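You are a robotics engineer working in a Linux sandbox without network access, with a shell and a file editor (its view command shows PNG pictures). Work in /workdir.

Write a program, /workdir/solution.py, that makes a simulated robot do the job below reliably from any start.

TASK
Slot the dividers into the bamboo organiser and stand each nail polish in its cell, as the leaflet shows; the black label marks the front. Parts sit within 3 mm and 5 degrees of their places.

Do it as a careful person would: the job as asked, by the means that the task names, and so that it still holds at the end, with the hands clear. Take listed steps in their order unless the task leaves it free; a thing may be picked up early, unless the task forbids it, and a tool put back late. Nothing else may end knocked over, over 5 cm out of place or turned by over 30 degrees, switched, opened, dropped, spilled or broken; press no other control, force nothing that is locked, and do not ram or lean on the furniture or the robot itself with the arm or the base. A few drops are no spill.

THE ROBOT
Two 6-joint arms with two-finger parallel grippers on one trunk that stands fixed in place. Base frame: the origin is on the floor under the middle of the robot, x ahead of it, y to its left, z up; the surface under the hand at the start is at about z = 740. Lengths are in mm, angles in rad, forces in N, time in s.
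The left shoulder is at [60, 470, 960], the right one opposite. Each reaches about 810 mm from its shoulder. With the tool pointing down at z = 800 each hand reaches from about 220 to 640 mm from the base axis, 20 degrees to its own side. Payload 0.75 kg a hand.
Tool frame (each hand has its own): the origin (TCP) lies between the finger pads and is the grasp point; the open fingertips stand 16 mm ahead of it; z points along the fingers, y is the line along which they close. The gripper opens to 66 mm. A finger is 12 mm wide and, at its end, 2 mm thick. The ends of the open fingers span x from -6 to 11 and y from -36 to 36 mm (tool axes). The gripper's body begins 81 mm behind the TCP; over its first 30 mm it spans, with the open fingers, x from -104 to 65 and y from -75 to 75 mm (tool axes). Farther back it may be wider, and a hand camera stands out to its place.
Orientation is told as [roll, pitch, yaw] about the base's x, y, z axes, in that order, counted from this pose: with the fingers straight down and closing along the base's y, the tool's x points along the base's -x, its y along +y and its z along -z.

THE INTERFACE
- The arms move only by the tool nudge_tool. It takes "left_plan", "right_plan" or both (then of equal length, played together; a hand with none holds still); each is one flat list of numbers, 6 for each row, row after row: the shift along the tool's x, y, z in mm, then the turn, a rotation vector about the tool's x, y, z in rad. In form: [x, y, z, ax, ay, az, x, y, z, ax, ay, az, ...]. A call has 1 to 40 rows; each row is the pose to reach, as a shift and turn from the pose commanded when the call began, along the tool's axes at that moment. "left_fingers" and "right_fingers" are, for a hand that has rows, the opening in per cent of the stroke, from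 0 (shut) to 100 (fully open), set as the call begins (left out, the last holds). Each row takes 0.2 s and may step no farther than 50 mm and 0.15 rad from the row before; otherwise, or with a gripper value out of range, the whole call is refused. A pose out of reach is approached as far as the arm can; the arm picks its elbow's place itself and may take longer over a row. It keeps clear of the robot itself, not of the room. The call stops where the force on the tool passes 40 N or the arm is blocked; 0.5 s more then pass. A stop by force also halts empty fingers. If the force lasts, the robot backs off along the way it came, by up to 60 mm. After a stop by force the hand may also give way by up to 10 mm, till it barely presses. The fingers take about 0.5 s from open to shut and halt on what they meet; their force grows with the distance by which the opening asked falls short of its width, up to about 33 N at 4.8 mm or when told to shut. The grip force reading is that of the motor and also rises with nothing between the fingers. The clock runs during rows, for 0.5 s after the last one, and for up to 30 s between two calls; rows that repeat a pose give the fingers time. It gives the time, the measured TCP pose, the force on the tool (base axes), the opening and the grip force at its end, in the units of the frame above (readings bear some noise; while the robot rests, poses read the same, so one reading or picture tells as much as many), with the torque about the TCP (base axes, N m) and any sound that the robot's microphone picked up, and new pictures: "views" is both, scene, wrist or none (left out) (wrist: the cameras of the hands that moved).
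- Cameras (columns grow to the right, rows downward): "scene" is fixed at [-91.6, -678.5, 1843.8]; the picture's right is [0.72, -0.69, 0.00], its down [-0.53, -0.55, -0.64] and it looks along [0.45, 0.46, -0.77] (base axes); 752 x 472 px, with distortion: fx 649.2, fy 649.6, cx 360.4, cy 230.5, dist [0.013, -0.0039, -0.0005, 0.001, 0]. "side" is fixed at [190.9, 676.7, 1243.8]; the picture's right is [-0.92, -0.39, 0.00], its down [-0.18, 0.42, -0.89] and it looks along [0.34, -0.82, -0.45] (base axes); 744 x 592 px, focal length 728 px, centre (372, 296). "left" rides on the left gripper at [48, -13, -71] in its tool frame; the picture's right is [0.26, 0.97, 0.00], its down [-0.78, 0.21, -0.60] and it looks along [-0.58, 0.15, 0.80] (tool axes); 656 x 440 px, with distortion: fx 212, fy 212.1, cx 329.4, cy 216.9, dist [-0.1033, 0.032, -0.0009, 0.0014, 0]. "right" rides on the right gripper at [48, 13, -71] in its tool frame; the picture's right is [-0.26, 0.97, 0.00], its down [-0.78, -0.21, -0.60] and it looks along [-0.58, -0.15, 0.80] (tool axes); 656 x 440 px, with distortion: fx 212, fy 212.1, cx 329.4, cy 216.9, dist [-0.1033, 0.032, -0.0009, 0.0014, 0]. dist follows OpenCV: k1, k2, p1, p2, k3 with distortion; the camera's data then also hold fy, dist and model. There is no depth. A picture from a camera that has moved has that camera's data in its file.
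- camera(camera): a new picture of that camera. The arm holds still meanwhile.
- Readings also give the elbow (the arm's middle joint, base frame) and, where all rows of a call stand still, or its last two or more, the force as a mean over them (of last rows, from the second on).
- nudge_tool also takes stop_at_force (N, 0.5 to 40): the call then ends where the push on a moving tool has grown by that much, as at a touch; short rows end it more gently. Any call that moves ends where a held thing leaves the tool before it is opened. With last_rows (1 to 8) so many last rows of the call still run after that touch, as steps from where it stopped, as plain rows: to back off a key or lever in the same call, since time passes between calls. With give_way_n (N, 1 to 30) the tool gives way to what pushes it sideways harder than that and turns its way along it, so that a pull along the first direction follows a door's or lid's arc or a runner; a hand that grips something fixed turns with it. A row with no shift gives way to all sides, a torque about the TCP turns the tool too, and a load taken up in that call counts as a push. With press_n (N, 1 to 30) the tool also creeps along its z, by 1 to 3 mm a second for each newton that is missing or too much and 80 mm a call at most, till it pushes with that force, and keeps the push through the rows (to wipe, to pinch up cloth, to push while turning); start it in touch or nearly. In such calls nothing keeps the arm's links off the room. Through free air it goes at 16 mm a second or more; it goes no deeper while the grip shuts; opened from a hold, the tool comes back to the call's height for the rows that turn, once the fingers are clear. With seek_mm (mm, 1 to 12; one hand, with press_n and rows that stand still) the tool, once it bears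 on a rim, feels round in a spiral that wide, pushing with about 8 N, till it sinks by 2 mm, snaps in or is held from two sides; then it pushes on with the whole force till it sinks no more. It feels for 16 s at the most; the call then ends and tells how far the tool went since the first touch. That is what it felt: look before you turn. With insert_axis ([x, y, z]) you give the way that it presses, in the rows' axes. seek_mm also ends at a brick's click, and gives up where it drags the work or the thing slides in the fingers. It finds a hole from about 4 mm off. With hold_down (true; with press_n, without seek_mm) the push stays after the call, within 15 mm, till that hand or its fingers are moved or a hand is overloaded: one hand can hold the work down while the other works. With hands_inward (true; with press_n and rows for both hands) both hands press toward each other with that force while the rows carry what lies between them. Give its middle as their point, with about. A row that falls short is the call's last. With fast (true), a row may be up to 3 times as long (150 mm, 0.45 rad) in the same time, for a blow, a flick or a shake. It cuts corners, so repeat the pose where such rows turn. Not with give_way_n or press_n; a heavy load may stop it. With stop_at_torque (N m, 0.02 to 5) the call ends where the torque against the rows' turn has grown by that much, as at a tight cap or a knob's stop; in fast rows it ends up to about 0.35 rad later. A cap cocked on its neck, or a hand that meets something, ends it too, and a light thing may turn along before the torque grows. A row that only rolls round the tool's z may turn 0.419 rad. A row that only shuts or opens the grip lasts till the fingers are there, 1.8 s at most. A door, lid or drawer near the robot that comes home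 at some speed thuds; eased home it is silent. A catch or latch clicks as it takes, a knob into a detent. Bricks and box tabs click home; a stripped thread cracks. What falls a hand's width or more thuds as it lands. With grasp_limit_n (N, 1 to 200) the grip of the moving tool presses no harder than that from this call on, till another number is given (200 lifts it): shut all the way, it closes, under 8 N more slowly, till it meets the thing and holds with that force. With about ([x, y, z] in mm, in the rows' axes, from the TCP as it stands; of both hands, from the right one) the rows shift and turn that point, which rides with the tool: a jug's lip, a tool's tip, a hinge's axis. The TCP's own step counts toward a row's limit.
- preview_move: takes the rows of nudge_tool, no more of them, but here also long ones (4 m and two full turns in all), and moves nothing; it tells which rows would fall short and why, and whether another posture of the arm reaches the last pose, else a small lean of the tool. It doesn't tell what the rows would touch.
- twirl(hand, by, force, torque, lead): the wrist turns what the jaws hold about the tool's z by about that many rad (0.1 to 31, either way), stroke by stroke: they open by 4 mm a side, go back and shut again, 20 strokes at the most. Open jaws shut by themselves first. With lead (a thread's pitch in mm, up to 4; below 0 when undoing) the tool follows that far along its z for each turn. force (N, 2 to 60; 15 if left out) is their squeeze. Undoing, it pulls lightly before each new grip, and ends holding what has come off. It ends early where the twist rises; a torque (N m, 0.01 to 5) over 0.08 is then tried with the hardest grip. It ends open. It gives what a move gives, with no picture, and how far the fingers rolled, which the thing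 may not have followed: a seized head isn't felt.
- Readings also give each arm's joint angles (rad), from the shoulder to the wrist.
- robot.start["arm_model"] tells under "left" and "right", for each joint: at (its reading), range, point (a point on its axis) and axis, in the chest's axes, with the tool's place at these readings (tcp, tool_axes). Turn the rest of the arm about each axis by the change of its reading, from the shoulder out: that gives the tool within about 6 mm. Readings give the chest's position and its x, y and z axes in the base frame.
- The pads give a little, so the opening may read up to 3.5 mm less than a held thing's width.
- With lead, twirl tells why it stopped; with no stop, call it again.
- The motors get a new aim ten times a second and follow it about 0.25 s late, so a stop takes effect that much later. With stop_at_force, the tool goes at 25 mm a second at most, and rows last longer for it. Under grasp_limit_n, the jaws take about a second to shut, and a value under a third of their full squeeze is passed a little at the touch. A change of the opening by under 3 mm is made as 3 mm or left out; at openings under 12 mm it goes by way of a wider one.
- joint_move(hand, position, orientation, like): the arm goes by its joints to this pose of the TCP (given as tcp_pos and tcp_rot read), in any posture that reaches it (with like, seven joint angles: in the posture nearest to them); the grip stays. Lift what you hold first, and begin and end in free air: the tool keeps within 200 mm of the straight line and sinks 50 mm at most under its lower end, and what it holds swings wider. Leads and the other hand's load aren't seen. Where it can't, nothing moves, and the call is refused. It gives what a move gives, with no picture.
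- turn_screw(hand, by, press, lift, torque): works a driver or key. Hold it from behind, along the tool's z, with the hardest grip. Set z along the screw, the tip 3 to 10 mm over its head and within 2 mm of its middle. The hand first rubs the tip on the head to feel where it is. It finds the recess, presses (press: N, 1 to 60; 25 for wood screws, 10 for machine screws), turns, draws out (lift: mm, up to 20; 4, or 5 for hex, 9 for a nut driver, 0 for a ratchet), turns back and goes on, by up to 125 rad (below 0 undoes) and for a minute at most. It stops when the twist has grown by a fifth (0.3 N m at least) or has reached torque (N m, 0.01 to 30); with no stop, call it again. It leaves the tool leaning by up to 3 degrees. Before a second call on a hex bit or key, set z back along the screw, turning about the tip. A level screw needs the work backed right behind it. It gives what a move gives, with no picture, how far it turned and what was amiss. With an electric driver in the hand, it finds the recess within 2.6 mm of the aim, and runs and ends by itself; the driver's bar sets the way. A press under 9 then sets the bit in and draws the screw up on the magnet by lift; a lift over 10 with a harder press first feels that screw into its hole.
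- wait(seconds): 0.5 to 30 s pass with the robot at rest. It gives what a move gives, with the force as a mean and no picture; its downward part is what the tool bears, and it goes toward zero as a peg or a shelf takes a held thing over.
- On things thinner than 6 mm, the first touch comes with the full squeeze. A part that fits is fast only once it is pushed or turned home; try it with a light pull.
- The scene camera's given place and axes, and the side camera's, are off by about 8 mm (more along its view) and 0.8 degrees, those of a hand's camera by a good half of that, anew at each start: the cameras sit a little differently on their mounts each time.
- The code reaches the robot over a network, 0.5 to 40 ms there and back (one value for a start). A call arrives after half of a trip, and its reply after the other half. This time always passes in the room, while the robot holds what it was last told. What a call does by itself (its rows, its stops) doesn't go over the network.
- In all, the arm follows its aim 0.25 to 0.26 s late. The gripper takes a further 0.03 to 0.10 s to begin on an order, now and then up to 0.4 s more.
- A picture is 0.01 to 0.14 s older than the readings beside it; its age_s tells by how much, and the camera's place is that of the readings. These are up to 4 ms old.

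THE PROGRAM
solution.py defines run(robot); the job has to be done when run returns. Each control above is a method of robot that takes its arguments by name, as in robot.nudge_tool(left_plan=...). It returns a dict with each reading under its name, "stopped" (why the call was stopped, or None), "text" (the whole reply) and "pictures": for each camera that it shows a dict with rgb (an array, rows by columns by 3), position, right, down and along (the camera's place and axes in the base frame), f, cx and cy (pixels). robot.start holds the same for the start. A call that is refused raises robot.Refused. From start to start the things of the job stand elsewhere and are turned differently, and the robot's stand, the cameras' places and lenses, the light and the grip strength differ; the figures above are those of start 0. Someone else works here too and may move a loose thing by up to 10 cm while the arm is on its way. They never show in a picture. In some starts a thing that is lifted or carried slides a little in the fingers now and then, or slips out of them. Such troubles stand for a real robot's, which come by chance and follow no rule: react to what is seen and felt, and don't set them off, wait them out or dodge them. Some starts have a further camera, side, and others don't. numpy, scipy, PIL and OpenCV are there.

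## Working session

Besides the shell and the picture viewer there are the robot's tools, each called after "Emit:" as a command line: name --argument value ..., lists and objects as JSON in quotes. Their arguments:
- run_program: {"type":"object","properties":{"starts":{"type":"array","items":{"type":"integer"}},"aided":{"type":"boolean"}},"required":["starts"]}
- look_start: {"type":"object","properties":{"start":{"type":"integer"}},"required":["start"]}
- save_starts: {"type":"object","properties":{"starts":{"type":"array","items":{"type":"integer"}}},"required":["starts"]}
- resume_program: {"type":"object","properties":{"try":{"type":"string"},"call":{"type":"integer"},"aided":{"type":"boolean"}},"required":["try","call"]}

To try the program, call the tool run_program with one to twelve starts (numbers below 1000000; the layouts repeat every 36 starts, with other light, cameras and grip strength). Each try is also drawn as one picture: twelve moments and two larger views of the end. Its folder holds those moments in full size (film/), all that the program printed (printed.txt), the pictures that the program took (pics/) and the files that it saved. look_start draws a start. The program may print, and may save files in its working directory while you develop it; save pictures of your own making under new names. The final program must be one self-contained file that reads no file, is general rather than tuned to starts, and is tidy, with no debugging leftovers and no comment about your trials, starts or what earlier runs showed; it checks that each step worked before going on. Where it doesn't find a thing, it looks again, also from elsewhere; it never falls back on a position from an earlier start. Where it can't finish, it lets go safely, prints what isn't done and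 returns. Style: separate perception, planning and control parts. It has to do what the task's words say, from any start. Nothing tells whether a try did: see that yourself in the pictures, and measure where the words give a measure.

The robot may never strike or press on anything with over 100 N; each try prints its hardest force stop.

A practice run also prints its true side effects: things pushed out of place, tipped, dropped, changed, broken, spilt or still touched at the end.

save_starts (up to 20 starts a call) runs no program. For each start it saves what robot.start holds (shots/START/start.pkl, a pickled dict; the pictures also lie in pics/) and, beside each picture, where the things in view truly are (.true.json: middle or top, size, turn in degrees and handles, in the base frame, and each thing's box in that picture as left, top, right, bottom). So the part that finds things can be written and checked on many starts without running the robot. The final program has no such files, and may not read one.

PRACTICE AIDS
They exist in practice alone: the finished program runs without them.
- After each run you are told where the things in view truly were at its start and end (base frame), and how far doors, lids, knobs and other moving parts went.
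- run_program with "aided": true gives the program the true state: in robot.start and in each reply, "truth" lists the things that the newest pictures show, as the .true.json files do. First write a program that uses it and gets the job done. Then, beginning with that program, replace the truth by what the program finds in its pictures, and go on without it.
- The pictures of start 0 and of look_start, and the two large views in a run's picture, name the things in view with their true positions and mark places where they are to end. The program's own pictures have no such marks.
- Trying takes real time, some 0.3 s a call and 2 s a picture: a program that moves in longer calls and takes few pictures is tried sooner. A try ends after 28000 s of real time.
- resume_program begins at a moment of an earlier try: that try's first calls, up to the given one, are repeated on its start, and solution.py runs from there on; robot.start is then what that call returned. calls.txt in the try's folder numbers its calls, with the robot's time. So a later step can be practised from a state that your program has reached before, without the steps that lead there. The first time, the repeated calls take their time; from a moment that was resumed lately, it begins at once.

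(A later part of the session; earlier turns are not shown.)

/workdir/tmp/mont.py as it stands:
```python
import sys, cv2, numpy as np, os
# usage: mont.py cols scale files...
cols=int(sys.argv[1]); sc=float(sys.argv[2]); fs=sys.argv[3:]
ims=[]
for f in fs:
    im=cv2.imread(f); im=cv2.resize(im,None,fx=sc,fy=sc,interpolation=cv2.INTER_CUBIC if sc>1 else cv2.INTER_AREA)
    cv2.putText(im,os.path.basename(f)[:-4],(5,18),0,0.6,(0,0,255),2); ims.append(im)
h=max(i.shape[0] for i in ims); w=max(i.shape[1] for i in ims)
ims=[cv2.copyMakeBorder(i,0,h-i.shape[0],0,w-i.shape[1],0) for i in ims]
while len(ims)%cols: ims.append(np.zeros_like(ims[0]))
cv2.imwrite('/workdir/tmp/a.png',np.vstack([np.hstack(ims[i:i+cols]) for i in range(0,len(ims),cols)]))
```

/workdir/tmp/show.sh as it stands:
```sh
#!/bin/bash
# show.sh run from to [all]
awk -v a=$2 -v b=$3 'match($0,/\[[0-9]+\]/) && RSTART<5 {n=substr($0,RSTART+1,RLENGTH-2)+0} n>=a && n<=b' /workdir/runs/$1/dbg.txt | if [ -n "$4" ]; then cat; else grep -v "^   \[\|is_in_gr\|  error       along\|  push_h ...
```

```bash
cd /workdir && ls runs/037_start127 | head -20; ls runs/037_start127/film; cat runs/037_start127/printed.txt; tmp/show.sh 037_start127 246 262 all; cat src/30_* | head -330
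```

```text
calls.txt
d004.jpg
d005.jpg
d007.jpg
d008.jpg
d010.jpg
d011.jpg
d013.jpg
d014.jpg
d016.jpg
d017.jpg
d024.jpg
d025.jpg
d027.jpg
d029.jpg
d036.jpg
d037.jpg
d042.jpg
d043.jpg
d046.jpg
00_0s.png
01_30s.png
02_80s.png
03_106s.png
04_144s.png
05_183s.png
06_260s.png
07_324s.png
08_405s.png
09_504s.png
10_700s.png
11_788s.png
[256] TROUBLE the orange bottle slipped out of the fingers
[287] TROUBLE the orange bottle is not to be found
[315] TROUBLE the orange bottle is not to be found
[327] TROUBLE the orange bottle is out of reach
[339] TROUBLE the orange bottle is out of reach
[351] TROUBLE the orange bottle is out of reach
[363] TROUBLE the orange bottle is out of reach
[375] TROUBLE the orange bottle is out of reach
[387] TROUBLE the orange bottle is out of reach
[399] TROUBLE the orange bottle is out of reach
[411] TROUBLE the orange bottle is out of reach
[423] TROUBLE the orange bottle is out of reach
Stopped: the orange bottle is out of reach. Not in place: the orange bottle, the yellow bottle, the green bott
calls 424 looks 176 real 995 cpu 128

   [247] left : orgr 0.86/743 s-1.0 redd 0.88/34 s-1.0 
   [248] right: orgr 0.93/671 s-1.0 redd 0.64/77 s-1.0 
      error red 0.8 [-0.7  0.3  0.1]
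[248] t=475 take orange
      grip orange [ 526. -264.  748.] z-axis [ 0. -0.  1.] x-axis [ 1. -0. -0.] open 44 width 18 crowd 0 held [ 0.  0. 69.] tilt 20
   [250] right: orae 0.83/99 s-1.0 yelw 0.00/0 s-1.0 blue 0.81/98 s-1.0 pink 0.72/86 s-1.0 pure 0.67/75 s-1.0 
   [252] right: orae 0.85/119 s-1.0 yelw 0.00/0 s-1.0 blue 0.74/129 s-1.0 pink 0.62/117 s-1.0 pure 0.63/52 s-1.0 
[255] t=488 put_bottle orange
[256] !! nudge_tool stopped in row 8 (right hand): the held thing left the tool; the commanded pose is now the measured one ['heard: thud', 'stopped in row 8 (right hand)
[256] TROUBLE the orange bottle slipped out of the fingers
[259] t=493 seek orange
   [261] right: orgr 0.95/791 s-1.0 rack 0.00/0 s-1.0 
# --------------------------------------------------------------------------------------------------
# Perception, part 1: finding shapes in one picture and fitting them to its edges.
# --------------------------------------------------------------------------------------------------

class View:
    """A picture with its lens, and the part of it that the fingers leave free."""

    def __init__(self, picture, camera, cast=(1, 1, 1)):
        self.camera, self.place = camera, None
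        self.rgb = np.minimum(picture["rgb"] * (max(cast) / np.array(cast)), 255).astype(np.float32)
        self.focal = np.array([picture["f"], picture.get("fy", picture["f"])])
        self.centre = np.array([picture["cx"], picture["cy"]])
        self.distortion = np.array(picture.get("dist", np.zeros(5)), float)
        self.free = np.zeros(self.rgb.shape[:2], np.uint8)
        self.free[3:-3, 3:-3] = 1

    def project(self, points):
        depth = np.maximum(points[..., 2], 1e-3)
        x, y = np.clip(points[..., 0] / depth, -20, 20), np.clip(points[..., 1] / depth, -20, 20)
        k1, k2, p1, p2, k3 = self.distortion
        r2 = x * x + y * y
        near = np.minimum(r2, 6.0)
        gain = 1 + near * (k1 + near * (k2 + near * k3))
        return np.stack([x * gain + 2 * p1 * x * y + p2 * (r2 + 2 * x * x),
                         y * gain + p1 * (r2 + 2 * y * y) + 2 * p2 * x * y], -1) * self.focal + self.centre

    def pixels_of(self, points):
        """Where points of the base frame show."""
        return self.project(apply(inverse(self.place), points))

    def sample(self, pixels, image=None):
        pixels = pixels.astype(np.float32)
        return cv2.remap(self.rgb if image is None else image, pixels[..., 0], pixels[..., 1], cv2.INTER_LINEAR,
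                         borderMode=cv2.BORDER_REPLICATE)

    def is_free(self, pixels):
        height, width = self.free.shape
        return self.free[np.clip(np.round(pixels[..., 1]), 0, height - 1).astype(int),
                         np.clip(np.round(pixels[..., 0]), 0, width - 1).astype(int)] > 0

    def mask_fingers(self, tool, opening, margin=6):
        mask = np.zeros_like(self.free)
        mix = np.linspace(0, 1, 7)[:, None, None, None]
        for side, hull in itertools.product((-1, 1), FINGER_HULLS):
            corners = apply(tool, (hull + Y * opening / 2) * (1, side, 1))
            points = (corners[:, None] * mix + corners[None] * (1 - mix)).reshape(-1, 3)
            pixels = np.clip(self.project(points[points[:, 2] > 3]), -3000, 3000)
            cv2.fillConvexPoly(mask, cv2.convexHull(pixels.astype(np.int32)), 1)
        self.free[cv2.dilate(mask, np.ones((2 * margin + 1,) * 2, np.uint8)) > 0] = 0

    def colour_cast(self):
        """The colour in which the camera shows the grey fingers."""
        fingers = self.rgb[cv2.erode(1 - self.free, np.ones((25, 25), np.uint8)) > 0]
        logs = np.log(np.vstack([fingers[fingers.min(1) > 20], np.ones(3)]))
        return np.exp(np.median(logs - logs.mean(1, keepdims=True), axis=0))


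def likeness(rgb, tint):
    """How well the colours of an image match a named tint, from 0 to 1."""
    hues, saturations, values = np.moveaxis(cv2.cvtColor(rgb.astype(np.float32) / 255, cv2.COLOR_RGB2HSV), -1, 0)

    def match(hue, tolerance, least):
        off = np.degrees(wrap(np.radians(hues - hue))) / tolerance
        return np.exp(-off ** 4) * np.clip((saturations - least) / 0.12 + 0.8, 0, 1)

    plain = match(*TINTS[tint]) * np.clip(values / 0.06 - 1.5, 0, 1)
    return np.maximum(plain, match(*GLARING_TINTS[tint]) * (values > 0.96) if tint in GLARING_TINTS else 0).astype(np.float32)


def glare(rgb):
    """How far the colours of an image are washed out to white, from 0 to 1."""
    return np.clip((rgb.min(-1) - 228) / 16, 0, 1)


class EdgeScan:
    """The visible edge points of a shape at a pose, and what the picture shows across each of them."""

    STEP = 0.5

    def __init__(self, view, shape, place, others, reach, spacing=3.0):
        eye = inverse(place)[:3, 3]
        rows, tangent = self._visible(view, shape, place, others, spacing)
        self.count = len(rows)
        if not self.count:
            return
        points = apply(place, rows[:, :3])
        self.pixels = view.project(points)
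        normal = tangent[:, ::-1] * (1, -1)
        inward = view.project(apply(place, rows[:, :3] - 0.2 * rows[:, 9:12])) - self.pixels
        normal *= np.where((normal * inward).sum(1) < 0, -1, 1)[:, None]
        slope = np.stack([((view.project(points + 0.01 * a) - self.pixels) * normal).sum(1) * 100 for a in (X, Y, Z)], 1)
        self.jacobian = np.hstack([slope, np.cross(points, slope)])
        steps = int(reach / self.STEP) + 1
        self.offsets = np.arange(-steps, steps + 1) * self.STEP
        line = self.pixels[:, None] + normal[:, None] * (np.arange(-steps - 2, steps + 3) * self.STEP)[None, :, None]
        colour = sum(view.sample(line + tangent[:, None] * along) for along in (-1.2, 0, 1.2)) / 3
        if isinstance(shape, BottleShape):
            contrast = self._paint_contrast(colour, shape.colour)
        else:
            contrast = self._wood_contrast(colour, rows[:, 12:], (unit(eye - rows[:, :3]) * rows[:, 9:12]).sum(1) > 0.05)
        usable = view.is_free(line[:, 2:-2])
        self.glare = glare(colour) * (rows[:, 12:] == PAINT)
        self.response = np.where(usable, contrast ** 2 / (contrast ** 2 + 0.15 ** 2), 0.3)
        change = colour[:, 3:-1] - colour[:, 1:-3] + 0.5 * (colour[:, 4:] - colour[:, :-4])
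        self.sharpness = np.linalg.norm(change, axis=2) * (contrast > 0.05) * usable

    @staticmethod
    def _visible(view, shape, place, others, spacing):
        eye = inverse(place)[:3, 3]
        rows = shape.edges(eye)
        points = apply(place, rows[:, :3])
        pixels = view.project(points)
        keep = (points[:, 2] > 8) & view.is_free(pixels)
        rows, pixels = rows[keep], pixels[keep]
        tangent = view.project(apply(place, rows[:, :3] + 0.2 * rows[:, 3:6])) - pixels
        keep = np.diff(np.cumsum(np.linalg.norm(tangent, axis=1) * 5 / spacing).astype(int), prepend=-1) > 0
        rows, tangent = rows[keep], unit(tangent[keep])
        lifted = rows[:, :3] + 0.3 * rows[:, 6:9] + 0.3 * rows[:, 9:12] * (rows[:, 12:] != BORDER)
        keep = ~shape.hides(eye, lifted)
        for other, other_place in others:
            relative = inverse(other_place) @ place
            keep[keep] = ~other.hides(apply(relative, eye), apply(relative, lifted[keep]))
        return rows[keep], tangent[keep]

    @staticmethod
    def _wood_contrast(colour, kind, wood_beyond):
        """Top faces are lighter than what adjoins them, wood is warmer than all else, fingers are darker."""
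        light = np.log(colour[..., :2].mean(2) + 20)
        warmth = np.log((colour[..., 0] + 20) / (colour[..., 2] + 20))
        lighter, warmer = light[:, 4:] - light[:, :-4], warmth[:, 4:] - warmth[:, :-4]
        lighter = (np.maximum(lighter * ((kind == TOP) * 1.0 - (kind == DARK)), 0)
                   + np.abs(lighter) * (0.5 * (kind == OUTLINE) + (kind == CUT)))
        warmer = np.maximum(warmer, 0) * np.where((kind == TOP) & wood_beyond[:, None] | (kind == DARK), 0, 1.3)
        return np.hypot(lighter, warmer)

    @staticmethod
    def _paint_contrast(colour, tint):
        """Any change of colour counts, the more so where it leads inward to the bottle's own hue or is cut short by glare."""
        logs = np.log(colour + 20) + 0.25 * np.clip((colour - 215) / 40, 0, 1) ** 2
        step = logs[:, 4:] - logs[:, :-4]
        hue = np.cos(np.radians(TINTS[tint][0] - np.array([0, 120, 240]))) * np.sqrt(2 / 3)
        return 0.7 * np.linalg.norm(step - 0.5 * step.mean(2, keepdims=True), axis=2) + 1.6 * np.maximum(step @ hue, 0)

    def peaks(self):
        """The offset of the best edge on each line, less what glare eats of a bottle, and its strength."""
        s = self.sharpness
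        is_peak = (s[:, 1:-1] >= s[:, :-2]) & (s[:, 1:-1] > s[:, 2:]) & (s[:, :-2] > 0) & (s[:, 2:] > 0)
        nearness = np.exp(-0.5 * (self.offsets[1:-1] / self.offsets[-1] * 1.5) ** 2)
        merit = is_peak * self.response[:, 1:-1] * s[:, 1:-1] ** 0.5 * nearness
        row, best = np.arange(self.count), merit.argmax(1) + 1
        before, at, after = s[row, best - 1], s[row, best], s[row, best + 1]
        found = merit[row, best - 1] > 0
        fine = np.where(found, 0.5 * (before - after) / np.minimum(before - 2 * at + after, -1e-6), 0)
        eaten = 0.55 * self.glare[row, np.maximum(best - 2, 0)]
        return self.offsets[best] + fine * self.STEP - eaten, self.response[row, best] * found


class Fit:
    """A shape's pose in a picture. Its edges ask for a twist from there with matrix @ twist = target."""

    def __init__(self, view, shape, guess, covariance, others):
        self.view, self.shape, self.others = view, shape, others
        self.pose, self.share, self.count, self.in_view = guess, 0.0, 0, 0
        scale = np.r_[1, 1, 1, 150, 150, 150]
        values, vectors = np.linalg.eigh(covariance * np.outer(scale, scale))
        basis = vectors * np.sqrt(np.maximum(values, 1e-6)) / scale[:, None]
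        random = np.random.default_rng(0)
        for part in (1.0, 0.4, 0.15):
            if not self._search(basis * part, random):
                break
        self._refine(basis, np.linalg.solve(basis, pose_twist(self.pose @ inverse(guess))))

    def _search(self, basis, random):
        """Moves to the pose within the prior whose edges respond best; tells whether the prior was wide."""
        probe = EdgeScan(self.view, self.shape, self.pose, self.others, 1, 6.0)
        if probe.count < 4:
            return False
        reach = float(np.clip(2.5 * np.percentile(np.linalg.norm(probe.jacobian @ basis, axis=1), 80), 3, 70))
        scan = EdgeScan(self.view, self.shape, self.pose, self.others, reach, 5.0 if probe.count > 40 else 2.5)
        if scan.count < 4:
            return False
        effect = scan.jacobian @ basis
        middle, rows = len(scan.offsets) // 2, np.arange(scan.count)
        curvature, axes = np.linalg.eigh(effect.T @ effect / scan.count)
        cloud, blur = random.standard_normal((1500, 6)), reach / 7
        while True:
            smooth = cv2.dilate(scan.response.astype(np.float32), np.ones((1, 2 * int(blur) + 1), np.uint8))
            smooth = cv2.GaussianBlur(smooth, (0, 1), max(blur / scan.STEP * 0.7, 0.5))
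            smooth[:, [0, -1]] = 0.1
            for _ in range(2):
                columns = np.clip(np.rint(cloud @ effect.T / scan.STEP).astype(int) + middle, 0, 2 * middle)
                best = cloud[np.argsort(0.003 * (cloud ** 2).sum(1) - smooth[rows, columns].mean(1))[:60]]
                scatter = axes / np.sqrt(np.maximum(curvature, 0) / (0.5 * blur) ** 2 + 6)
                cloud = np.vstack([best, np.repeat(best, 9, 0) + random.standard_normal((540, 6)) @ scatter.T])
            if blur < 1:
                self.pose = twist_pose(basis @ best[0]) @ self.pose
                return reach > 8
            blur *= 0.65

    def _refine(self, basis, moved):
        for reach, tolerance in ((4, 2.0), (3, 1.2), (2, 0.8), (2, 0.6)):
            scan = EdgeScan(self.view, self.shape, self.pose, self.others, reach)
            if scan.count < 8:
                return
            offset, strength = scan.peaks()
            effect, step = scan.jacobian @ basis, np.zeros(6)
            for _ in range(4):
                weight = strength / (1 + ((offset - effect @ step) / tolerance) ** 2) ** 2
                step = np.linalg.solve(effect.T @ (effect * weight[:, None]) + np.eye(6), effect.T @ (weight * offset) - moved)
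            moved = moved + step
            self.pose = twist_pose(basis @ step) @ self.pose
        residual = offset - effect @ step
        self.pixels, self.good = scan.pixels, (strength > 0.3) & (np.abs(residual) < 1.0)
        self.in_view, self.count = scan.count, int(self.good.sum())
        washed_out = scan.glare[:, 4:-4].min(1)
        self.share = float(self.count / np.where(self.good, 1, 1 - 0.75 * washed_out).sum())
        if isinstance(self.shape, BottleShape):
            self.share *= min(1.0, self._fill() / 0.3)
        orthogonal, self.matrix = np.linalg.qr(scan.jacobian * np.sqrt(weight)[:, None])
        self.target = orthogonal.T @ (residual * np.sqrt(weight))

    def _fill(self):
        """How much of what lies just inside a bottle's outline has its colour; glare counts little."""
        axis = self.view.project(apply(self.pose, np.outer([20, 30, 50, 60, 70], Z)))
        nearest = axis[np.linalg.norm(self.pixels[:, None] - axis, axis=2).argmin(1)]
        inside = self.view.sample(np.stack([self.pixels + (nearest - self.pixels) * part for part in (0.25, 0.5)]))
        return likeness(inside, self.shape.colour).sum() / (1 - 0.75 * glare(inside)).sum()


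def table_grid(height, cell):
    x, y = np.meshgrid(np.arange(150, 860, cell), np.arange(-720, 720, cell), indexing="ij")
    return np.stack([x, y, np.full(x.shape, height)], -1).astype(float)


def propose_wood(view, shape, count=6, cell=5.0):
    """Poses on the table where the picture's bamboo-coloured patches resemble the shape, best first."""
    grid = table_grid(TABLE + shape.boxes[..., 2].mean() + 8, cell)
    pixels = view.pixels_of(grid)
    wood = np.where(view.is_free(pixels), view.sample(pixels, likeness(view.rgb, "bamboo")), 0.35).astype(np.float32)
    offsets = np.stack(np.meshgrid(*[np.arange(-44, 45) * cell] * 2, indexing="ij"), -1)
    yaws, scores = np.radians(np.arange(-90, 90, 7.5)), []
    for yaw in yaws:
        local = (offsets @ turn(Z, yaw)[:2, :2])[:, :, None]
        outside = np.maximum(np.maximum(shape.boxes[:, 0, :2] - local, local - shape.boxes[:, 1, :2]), 0)
        distance = np.linalg.norm(outside, axis=-1).min(-1)
        on, off = distance < 7, (distance > 28) & (distance < 60)
        scores.append(cv2.filter2D(wood, -1, (on / on.sum() - off / off.sum()).astype(np.float32)))
    scores, found = np.array(scores), []
    for _ in range(count):
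        k, i, j = np.unravel_index(scores.argmax(), scores.shape)
        if scores[k, i, j] < 0.15:
            break
        found.append(flat_pose(*grid[i, j, :2], TABLE, yaws[k]))
        scores[np.arange(k - 2, k + 3) % len(yaws), max(i - 4, 0):i + 5, max(j - 4, 0):j + 5] = -1
    return found


def propose_bottles(view, colour, height, count=3, cell=4.0):
    """Poses of a bottle, standing so high, whose outline this colour fills; and some behind them, as glare may hide its cap."""
    feet = table_grid(TABLE + height, cell)
    toward = unit(view.place[:3, 3] - feet)
    across = unit(np.cross(Z, toward))
    upward = np.cross(toward, across)
    top, foot = Z * BOTTLE_HEIGHT + upward * CAP_RADIUS * toward[..., 2:], -upward * BODY_RADIUS * toward[..., 2:]
    inside = [Z * z + across * s for z, s in ((32, -12), (32, 12), (24, 0), (42, 0), (56, 0), (68, 0))]
    inside += [top - upward * 3, top - upward * 7]
    outside = [Z * z + across * s for z, s in ((20, -25), (20, 25), (50, -22), (50, 22), (72, -17), (72, 17))]
    outside += [top + upward * 10, foot - upward * 4, foot - upward * 10]
    tinted = likeness(view.rgb, colour) * view.free
    filled, spilt = (np.mean([view.sample(view.pixels_of(feet + offset), image) for offset in offsets], axis=0)
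                     for offsets, image in ((inside, np.maximum(tinted, 0.25 * glare(view.rgb))), (outside, tinted)))
    scores, found = cv2.GaussianBlur(filled - spilt, (0, 0), 0.8), []
    for _ in range(count):
        i, j = np.unravel_index(scores.argmax(), scores.shape)
        if scores[i, j] < 0.35:
            break
        found += [pose(feet[i, j] + np.cross(Z, across[i, j]) * behind) for behind in (0, 10, 20)]
        scores[max(i - 5, 0):i + 6, max(j - 5, 0):j + 6] = -1
    return found


def unexplained(view, tint, known):
    """An image that is 1 where the tint shows, -1 where it does not, and 0 on the fingers and on these known points."""
    pixels = view.pixels_of(known)
    covered = np.zeros_like(view.free)
    covered[tuple(np.rint(pixels[view.is_free(pixels)]).astype(int).T[::-1])] = 1
    return (2 * likeness(view.rgb, tint) - 1) * view.free * (1 - cv2.dilate(covered, np.ones((7, 7), np.uint8)))


def propose_dropped(views, shape, tint, known, near):
    """The pose near a point, however tilted, in which a shape covers most of what is unexplained in all the views; or None."""
    images, solid, random = [unexplained(view, tint, known) for view in views], cKDTree(known), np.random.default_rng(0)

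    def evidence(points, blur):
        return np.array([view.sample(view.pixels_of(points), cv2.GaussianBlur(image, (0, 0), blur))
                         for view, image in zip(views, images)])

    def remoteness(places):
        return np.minimum(np.linalg.norm((places - near)[..., :2], axis=-1) / 300, 0.7) ** 2

    points = shape.filling(5.0)
    lying = pose(points.mean(0), turn(Y, -np.pi / 2 * isinstance(shape, BottleShape)))
    points = apply(inverse(lying), random.permutation(points)[:90])
    extent = np.ptp(points, axis=0) + 5
    grid = np.vstack([table_grid(TABLE + height, 6.0) for height in range(4, 70, 8)])
    scores = evidence(grid, 2.0).mean(0) - remoteness(grid)
    places = random.choice(grid[scores >= scores.max() - 0.25], 6000)
    angles = random.uniform(-np.pi, np.pi, places.shape) * (1, 0.08, 1)
    on_end = random.random(len(places)) < 0.2
    turns = Rotation.from_euler("xyz", angles - np.outer(on_end, Y) * np.pi / 2)
    for size in np.geomspace(12, 0.8, 12):
        cloud = points @ turns.as_matrix().transpose(0, 2, 1) + places[:, None]
        areas = [np.abs(turns.inv().apply(unit(view.place[:3, 3] - places))) @ (extent.min() / extent) for view in views]
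        in_things = np.isfinite(solid.query(cloud, distance_upper_bound=2.5)[0])
        sunk = np.maximum(TABLE + 1 - cloud[..., 2].min(1), 0) / 50 + 2 * in_things.mean(1)
        merits = (evidence(cloud, max(size / 3, 1)).mean(2) * np.minimum(areas, 1)).mean(0) - sunk - remoteness(places)
        best = np.repeat(np.argsort(-merits)[:100], 15)
        noise = random.standard_normal((len(best), 6)) * size * (np.arange(len(best)) % 15 > 0)[:, None]
        places = places[best] + turns[best].apply(noise[:, :3] * (extent[0] / 160, 0.6, 0.6))
        turns = turns[best] * Rotation.from_rotvec(noise[:, 3:] / (25, extent[0] / 2, extent[0] / 2))
    return pose(places[0], turns[0].as_matrix()) @ inverse(lying) if merits.max() > 0 else None
```

```bash
cd /workdir; cat dev/hooks.py | head -220
```

```text
# ---- development hooks (not part of the final program)
import pickle as _pk, os as _os, copy as _copy, time as _time, traceback as _tb
np.set_printoptions(precision=2,suppress=True,linewidth=200)
import json as _json, builtins as _b
_OPT=_json.load(open('/workdir/dev/opts.json'))
_out=open('dbg.txt','w')
def print(*a,**k): _b.print(*a,file=_out,flush=True,**k)
_S=dict(n=0,log=[],looks=[],fits=[],truth=None,moves=[])
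class _Robot:
    def __init__(s,r): s.r=r; s.start=r.start; s.Refused=r.Refused; _S['reply']=r.start
    def __getattr__(s,k):
        f=getattr(s.r,k)
        def g(**kw):
            o=f(**kw); _S['n']+=1
            _S['log'].append((k,kw,{a:b for a,b in o.items() if a!='pictures'}))
            if 'time' in o: _S['reply']=o
            if o.get('truth'): _S['truth']=o['truth']
            if 'out of reach' in o['text'] or 'thud' in o['text'] or 'sound' in o['text'] or 'heard' in o['text']: print('[%d] !!'%_S['n'],k,o['stopped'],[l for l in o['text'].split('\n') if not l.startswith(('left_','right_','chest','time'))and 'joints allow' not in l])
            return o
        return g
def _versus(names):
    sc=_S.get('scene'); T=_S['truth']; org=[t for t in T or [] if 'organiser' in t['name']]
    if not org or not sc.knows('organiser'): return ''
    O=flat_pose(*org[0]['centre'][:2],740,np.radians(org[0]['yaw']+90)); out=''
    for n in dict.fromkeys(names):
        if n in('organiser','rack') or not sc.knows(n) or n in sc.lost or (sc.parent(n) in('table','rack') and sc.is_upright(n)): continue
        e=apply(sc.pose(n,'organiser'),Z*(39 if n in CELLS else -20)); w=apply(O,e)
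        t=min([t for t in T if ('bottle' in t['name'])==(n in CELLS)],key=lambda t:np.linalg.norm(t['centre']-w))
        out+='| %s true-est %s tilt %s'%(n[:3]+n[-1],(t['centre']-w).round(1),t['tilt'])
    return out
def _flush():
    if _S['fits']:
        v=_S['fits'][0][0]; im=cv2.resize(v.rgb[:,:,::-1].astype(np.uint8),None,fx=1.5,fy=1.5,interpolation=cv2.INTER_CUBIC); txt=''
        for _,name,f in _S['fits']:
            txt+=' %s %.2f/%d s%.1f'%(name[:3]+name[-1],f.share,f.in_view,getattr(f,'surprise',-1))
            for p,g in zip(getattr(f,'pixels',[]),getattr(f,'good',[])): cv2.circle(im,tuple(int(round(16*c)) for c in (p+.5)*1.5-.5),14,(255,0,0) if g else (0,0,255),-1,cv2.LINE_AA,4)
        cv2.putText(im,'%d'%v.n+txt[:110],(5,im.shape[0]-8),0,0.55,(0,255,255),1,cv2.LINE_AA); cv2.imwrite('d%03d.jpg'%v.n,im,[1,88])
        print('   [%d] %s:%s'%(v.n,v.camera[:5],txt[:150]),_versus([n for _,n,f in _S['fits']]))
    _S['fits']=[]
_fit=Scene.fit
def _fit2(self,view,name):
    f=_fit(self,view,name)
    if _S['fits'] and _S['fits'][0][0] is not view: _flush()
    _S['fits'].append((view,name,f)); return f
Scene.fit=_fit2
_look=Body.look
def _look2(self,cameras):
    _flush(); vs=_look(self,cameras); _S['scene']=self.scene
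    sc=_copy.copy(self.scene); sc.frames={k:_copy.copy(f) for k,f in sc.frames.items()}; sc.covariance=sc.covariance.copy()
    for k in ('angles','opening','shapes'): setattr(sc,k,dict(getattr(sc,k)))
    for i,v in enumerate(vs):
        v.n=_S['n']-len(vs)+1+i
        _S['looks'].append((v.n,cameras[i],{k:(dict(vars(f),chain=None),type(f).__name__) for k,f in sc.frames.items()},sc.covariance.astype(np.float32),sc.angles,sc.opening,list(sc.shapes),set(sc.lost)))
    return vs
Body.look=_look2
_follow=Body.follow
def _follow2(self,goals,free=True,**kw):
    _flush(); n0=_S['n']; want={s:self.arms[s].solve(g[-1]) if len(g)<6 else self.arms[s].course(g)[-1] for s,g in goals.items()}; q0={s:self.arms[s].angles for s in goals}
    r=_follow(self,goals,free,**kw)
    for s,g in goals.items():
        a=self.arms[s]; _S['moves'].append((_S['n'],s,free,q0[s],want[s],a.angles,a.aim,a.way,gap(g[-1],a.tool)))
    return r
Body.follow=_follow2
_mis=Job.misfit
def _mis2(self,name,slot):
    import sys as _s
    _flush(); m=_mis(self,name,slot); print('      %-11s along %.1f side %s up %s F %s'%(_s._getframe(1).f_code.co_name,m[0,0],m[1].round(1),m[2].round(1),_S['reply']['left_ft_force'])); return m
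Job.misfit=_mis2
_err=Job.error
def _err2(self,c):
    import sys as _s
    _flush(); m=_err(self,c)
    if m<20: print('      error %s %.1f'%(c,m),(self.scene.pose(c,'organiser')[:3,3]-PARTS[c][:3,3]).round(1))
    return m
Job.error=_err2
def _desc(p): return '%s z-axis %s x-axis %s'%(p[:3,3].round(),p[:3,2].round(2),p[:3,0].round(2))
_pg=plan_grip
def plan_grip(scene,chain,name,failed):
    g=_pg(scene,chain,name,failed); _flush()
    print('      grip',name,_desc(scene.pose(name)),None if g is None else 'open %.0f width %.0f crowd %.0f held %s tilt %.0f'%(g.opening,g.width,crowding(g,scene.obstacles(name)),(inverse(scene.pose(name))@g.tool)[:3,3].round(),np.degrees(tilt_of(inverse(scene.pose(name))@g.tool)))); return g
_pr=plan_rest
def plan_rest(scene,side,outlines):
    r=_pr(scene,side,outlines); _flush(); print('      rest',None if r is None else _desc(r)); return r
_su=Scene.suspect
def _su2(self,views,name,near):
    r=_su(self,views,name,near); _flush(); print('      suspect',None if r is None else _desc(r)); return r
Scene.suspect=_su2
def _dropper(method):
    f=getattr(Job,method)
    def g(self,name,*a):
        d=_OPT.get('drop',{}).get(name)
        if d:
            frame,x,y,z,yaw,tilt,roll=d.pop(0); side=hand_for(name)
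            base=np.eye(4) if frame=='base' else self.scene.pose(frame)
            T=base@pose((x,y,z),turn(Z,np.radians(yaw))@turn(X,np.radians(roll)))@tool_pose((0,0,0),0,np.radians(tilt))
            self.travel({side:shifted(T,Z*30),other_hand(side):lookout_pose(other_hand(side),*LOOKOUTS[-1])},clear=120); self.body.move({side:T})
            print('[%d] INJECTED DROP'%_S['n']); self.body.fingers({side:66}); self.lift([side],70); self.body.fingers({side:0})
        return f(self,name,*a)
    setattr(Job,method,g)
_dropper('hover'); _dropper('put_bottle')
_pa=Job.put_all
def _pa2(self,step,names,last=False):
    names=[n for n in names if n in _OPT.get('only',PARTS)]
    if names: return _pa(self,step,names,last and 'only' not in _OPT)
Job.put_all=_pa2
def _ti(self,*a): Exception.__init__(self,*a); _flush(); print('[%d] TROUBLE'%_S['n'],*a)
Trouble.__init__=_ti
def _wrap(name):
    f=getattr(Job,name)
    def g(self,*a,**k):
        _flush(); print('[%d] t=%.0f %s'%(_S['n'],_S['reply']['time'],name),*[x for x in a if isinstance(x,str) or isinstance(x,list) and len(x)<4])
        _S[name]=_S.get(name,0)+1
        if _S[name]>_OPT.get(name,99): raise SystemError('dev stop')
        sh=_OPT.get('shift',{}).pop(' '.join([name]+[x for x in a if isinstance(x,str)]),None)
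        if sh:
            sc=self.scene
            for w in ([c for c in CELLS if sc.parent(c)=='table'] if sh[0]=='tray' else [sh[0]]):
                P=sc.pose(w); P=shifted(P@pose(rotation=turn(Z,np.radians(sh[3]))),(sh[1],sh[2],0)); sc.frames[w].local=inverse(sc.pose(sc.parent(w)))@P
            print('[%d] INJECTED SHIFT'%_S['n'],sh)
        try: return f(self,*a,**k)
        finally: _flush()
    setattr(Job,name,g)
for _n in ('survey','slide','set_down','push_home','take','hover','put_bottle','search','seek','inspect','withdraw'):
    if hasattr(Job,_n): _wrap(_n)
_run=run
def run(robot):
    global _OPT
    if isinstance(_OPT,list):
        _k=int(open('/workdir/dev/counter').read()); open('/workdir/dev/counter','w').write(str(_k+1)); _OPT=_OPT[_k%len(_OPT)]
    print('OPT',_OPT); t=_time.time(); c=_time.process_time()
    try: _run(_Robot(robot))
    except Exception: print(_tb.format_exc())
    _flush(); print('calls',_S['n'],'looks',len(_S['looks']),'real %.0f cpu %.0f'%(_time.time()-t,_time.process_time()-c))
    _b.print(''.join(l[:110].rstrip()+'\n' for l in open('dbg.txt').readlines() if 'TROUBLE' in l or 'Error' in l or 'INJECT' in l or l.startswith(('calls','Stopped','The ')))[-1200:])
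    _pk.dump(dict(start={k:v for k,v in robot.start.items() if k!='pictures'},log=_S['log'],looks=_S['looks'],moves=_S['moves']),open('log.pkl','wb'))
```

```bash
cd /workdir && python tmp/mont.py 2 0.8 runs/037_start127/film/09_504s.png runs/037_start127/film/10_700s.png runs/037_start127/d261.jpg runs/037_start127/d263.jpg; ls runs/037_start127 | grep -E "d2[5-9]|d3[0-2]" | tr '\n' ' '; ls runs/037_start127/pics | head -3; sed -n 254,260p runs/037_start127/calls.txt | cut -c1-300
```

```text
d250.jpg d252.jpg d261.jpg d263.jpg d265.jpg d267.jpg d269.jpg d271.jpg d273.jpg d275.jpg d277.jpg d279.jpg d281.jpg d283.jpg d285.jpg d287.jpg d289.jpg d291.jpg d293.jpg d295.jpg d297.jpg d299.jpg d301.jpg d303.jpg d305.jpg d307.jpg d309.jpg d311.jpg d313.jpg d315.jpg d317.jpg d319.jpg d321.jpg d323.jpg d325.jpg d327.jpg d329.jpg 000_left.json
000_left.png
000_right.json
254 486.2 s nudge_tool
255 487.5 s nudge_tool
256 490.1 s nudge_tool
257 491.6 s nudge_tool
258 492.4 s joint_move
259 493.1 s joint_move
260 500.0 s nudge_tool
```

View /workdir/tmp/a.png

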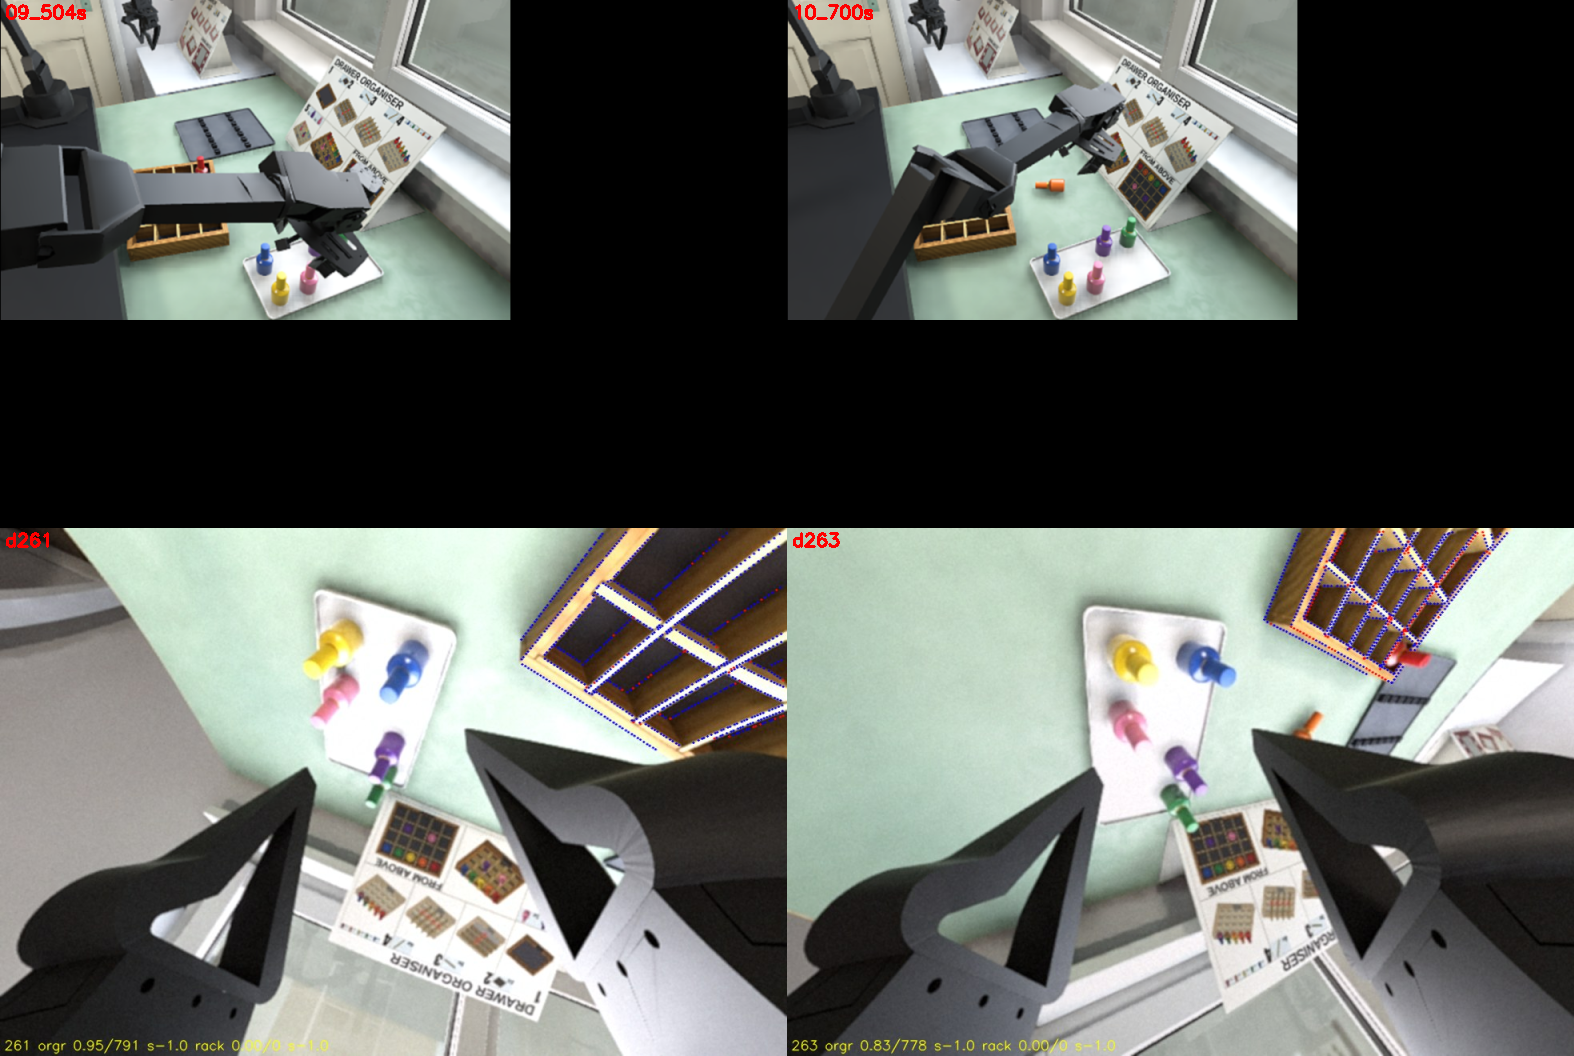

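```bash
cd /workdir && for f in runs/*/dbg.txt; do awk -v f=$f '/slipped out/ {s=$0; want=1} /INJECTED DROP/ {inj=1} want && /grip /{print f, (inj?"INJ":""), substr(s,1,50), "=>", substr($0,7,80); want=0; inj=0}' $f; done | sed 's/runs\///; s/dbg.txt//; s/TROUBLE//' | cut -c1-190; ls runs | wc -l; du -sh runs; df -h . | tail -1
```

```text
024_start47/ INJ [40]  the red bottle slipped out of the fin => grip red [ 350. -292.  742.] z-axis [-0. -0.  1.] x-axis [1. 0. 0.] open 44 widt
024_start47/ INJ [76]  the orange bottle slipped out of the  => grip orange [ 394. -353.  757.] z-axis [ 0.97 -0.26  0.  ] x-axis [-0.21 -0.77  
025_start51/ INJ [41]  long divider 2 slipped out of the fin => grip divider 2 [312. 350. 742.] z-axis [-0.33  0.94  0.01] x-axis [ 0.94  0.33 -
025_start51/ INJ [145]  long divider 4 slipped out of the fi => grip divider 4 [606. 286. 757.] z-axis [ 0.01 -0.99 -0.14] x-axis [-1.   -0.01 -
026_start51/ INJ [38]  long divider 2 slipped out of the fin => grip divider 2 [347. 250. 741.] z-axis [ 0.34 -0.94  0.  ] x-axis [-0.94 -0.34 -
027_start51/ INJ [41]  long divider 2 slipped out of the fin => grip divider 2 [349. 249. 741.] z-axis [ 0.36 -0.93  0.  ] x-axis [-0.93 -0.36 -
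027_start51/ INJ [151]  long divider 4 slipped out of the fi => grip divider 4 [606. 287. 759.] z-axis [-0.02 -1.   -0.01] x-axis [-1.    0.02  
027_start51/ INJ [240]  long divider 6 slipped out of the fi => grip divider 6 [285. -38. 772.] z-axis [-0.93 -0.26 -0.26] x-axis [-0.22  0.96 -
028_start43/ INJ [122]  short divider 1 slipped out of the f => grip divider 1 [587. 184. 762.] z-axis [-0.02  1.   -0.03] x-axis [-1.   -0.02 -
028_start43/  [297]  short divider 1 slipped out of the f => grip divider 1 [339.  58. 808.] z-axis [-0.01  0.    1.  ] x-axis [ 0.99 -0.16  
028_start43/  [338]  short divider 1 slipped out of the f => grip divider 1 [339.  59. 808.] z-axis [-0.  0.  1.] x-axis [ 0.99 -0.15  0.01] 
028_start62/ INJ [80]  long divider 4 slipped out of the fin => grip divider 4 [544. 155. 786.] z-axis [ 0.   -0.07  1.  ] x-axis [ 1.    0.04 -
028_start62/ INJ [251]  short divider 3 slipped out of the f => grip divider 3 [382. 193. 790.] z-axis [-0.09  0.    1.  ] x-axis [ 0.92 -0.38  
029_start98/ INJ [309]  short divider 3 slipped out of the f => grip divider 3 [362. 163. 753.] z-axis [-0.33 -0.94 -0.01] x-axis [-0.94  0.33 -
031_start25/ INJ [278]  the orange bottle slipped out of the => grip orange [319. -30. 788.] z-axis [ 0.01 -0.01  1.  ] x-axis [0.68 0.73 0.  ] 
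031_start25/ INJ [538]  the yellow bottle slipped out of the => grip yellow [ 496. -325.  768.] z-axis [-0.14  0.98 -0.17] x-axis [-0.42  0.09  
032_start15/ INJ [181]  short divider 5 slipped out of the f => grip divider 5 [338. -44. 775.] z-axis [ 0.31  0.93 -0.2 ] x-axis [-0.95  0.3  -
032_start8/ INJ [178]  short divider 5 slipped out of the f => grip divider 5 [317. -73. 780.] z-axis [-0.28 -0.95  0.14] x-axis [-0.95  0.26 -
033_start15/ INJ [202]  short divider 5 slipped out of the f => grip divider 5 [314. -62. 789.] z-axis [-0.41 -0.91  0.05] x-axis [-0.91  0.41 -
033_start15/ INJ [350]  the orange bottle slipped out of the => grip orange [326. -54. 787.] z-axis [-0. -0.  1.] x-axis [1. 0. 0.] open 44 widt
033_start15/ INJ [388]  the yellow bottle slipped out of the => grip yellow [ 497. -309.  771.] z-axis [ 0.08  0.99 -0.14] x-axis [-0.99  0.09  
033_start15/ INJ [460]  the green bottle slipped out of the  => grip green [343. -88. 746.] z-axis [ 0. -0.  1.] x-axis [ 1. -0. -0.] open 44 wi
033_start15/ INJ [517]  the pink bottle slipped out of the f => grip pink [280. -93. 786.] z-axis [-0. -0.  1.] x-axis [1. 0. 0.] open 44 width 
033_start8/ INJ [181]  short divider 5 slipped out of the f => grip divider 5 [313. -60. 793.] z-axis [-0.38 -0.92  0.08] x-axis [-0.92  0.38 -
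034_start3/ INJ [38]  long divider 2 slipped out of the fin => grip divider 2 [350. 326. 769.] z-axis [0.49 0.86 0.12] x-axis [ 0.84 -0.51  0.1
037_start114/  [120]  short divider 1 slipped out of the f => grip divider 1 [569. 167. 793.] z-axis [0.09 0.13 0.99] x-axis [-1.   -0.01  0.0
037_start114/  [199]  short divider 5 slipped out of the f => grip divider 5 [567. 297. 784.] z-axis [0. 0. 1.] x-axis [ 1.   -0.03 -0.  ] ope
037_start127/  [256]  the orange bottle slipped out of the => grip orange [602. -45. 760.] z-axis [-0.92  0.4  -0.02] x-axis [0.38 0.88 0.28] 
037_start136/  [284]  the yellow bottle slipped out of the => grip yellow [ 509. -291.  745.] z-axis [-0. -0.  1.] x-axis [1. 0. 0.] open 44 w
75
5.7G	runs
/dev/vda        252G  7.7G   74G  10% /
```

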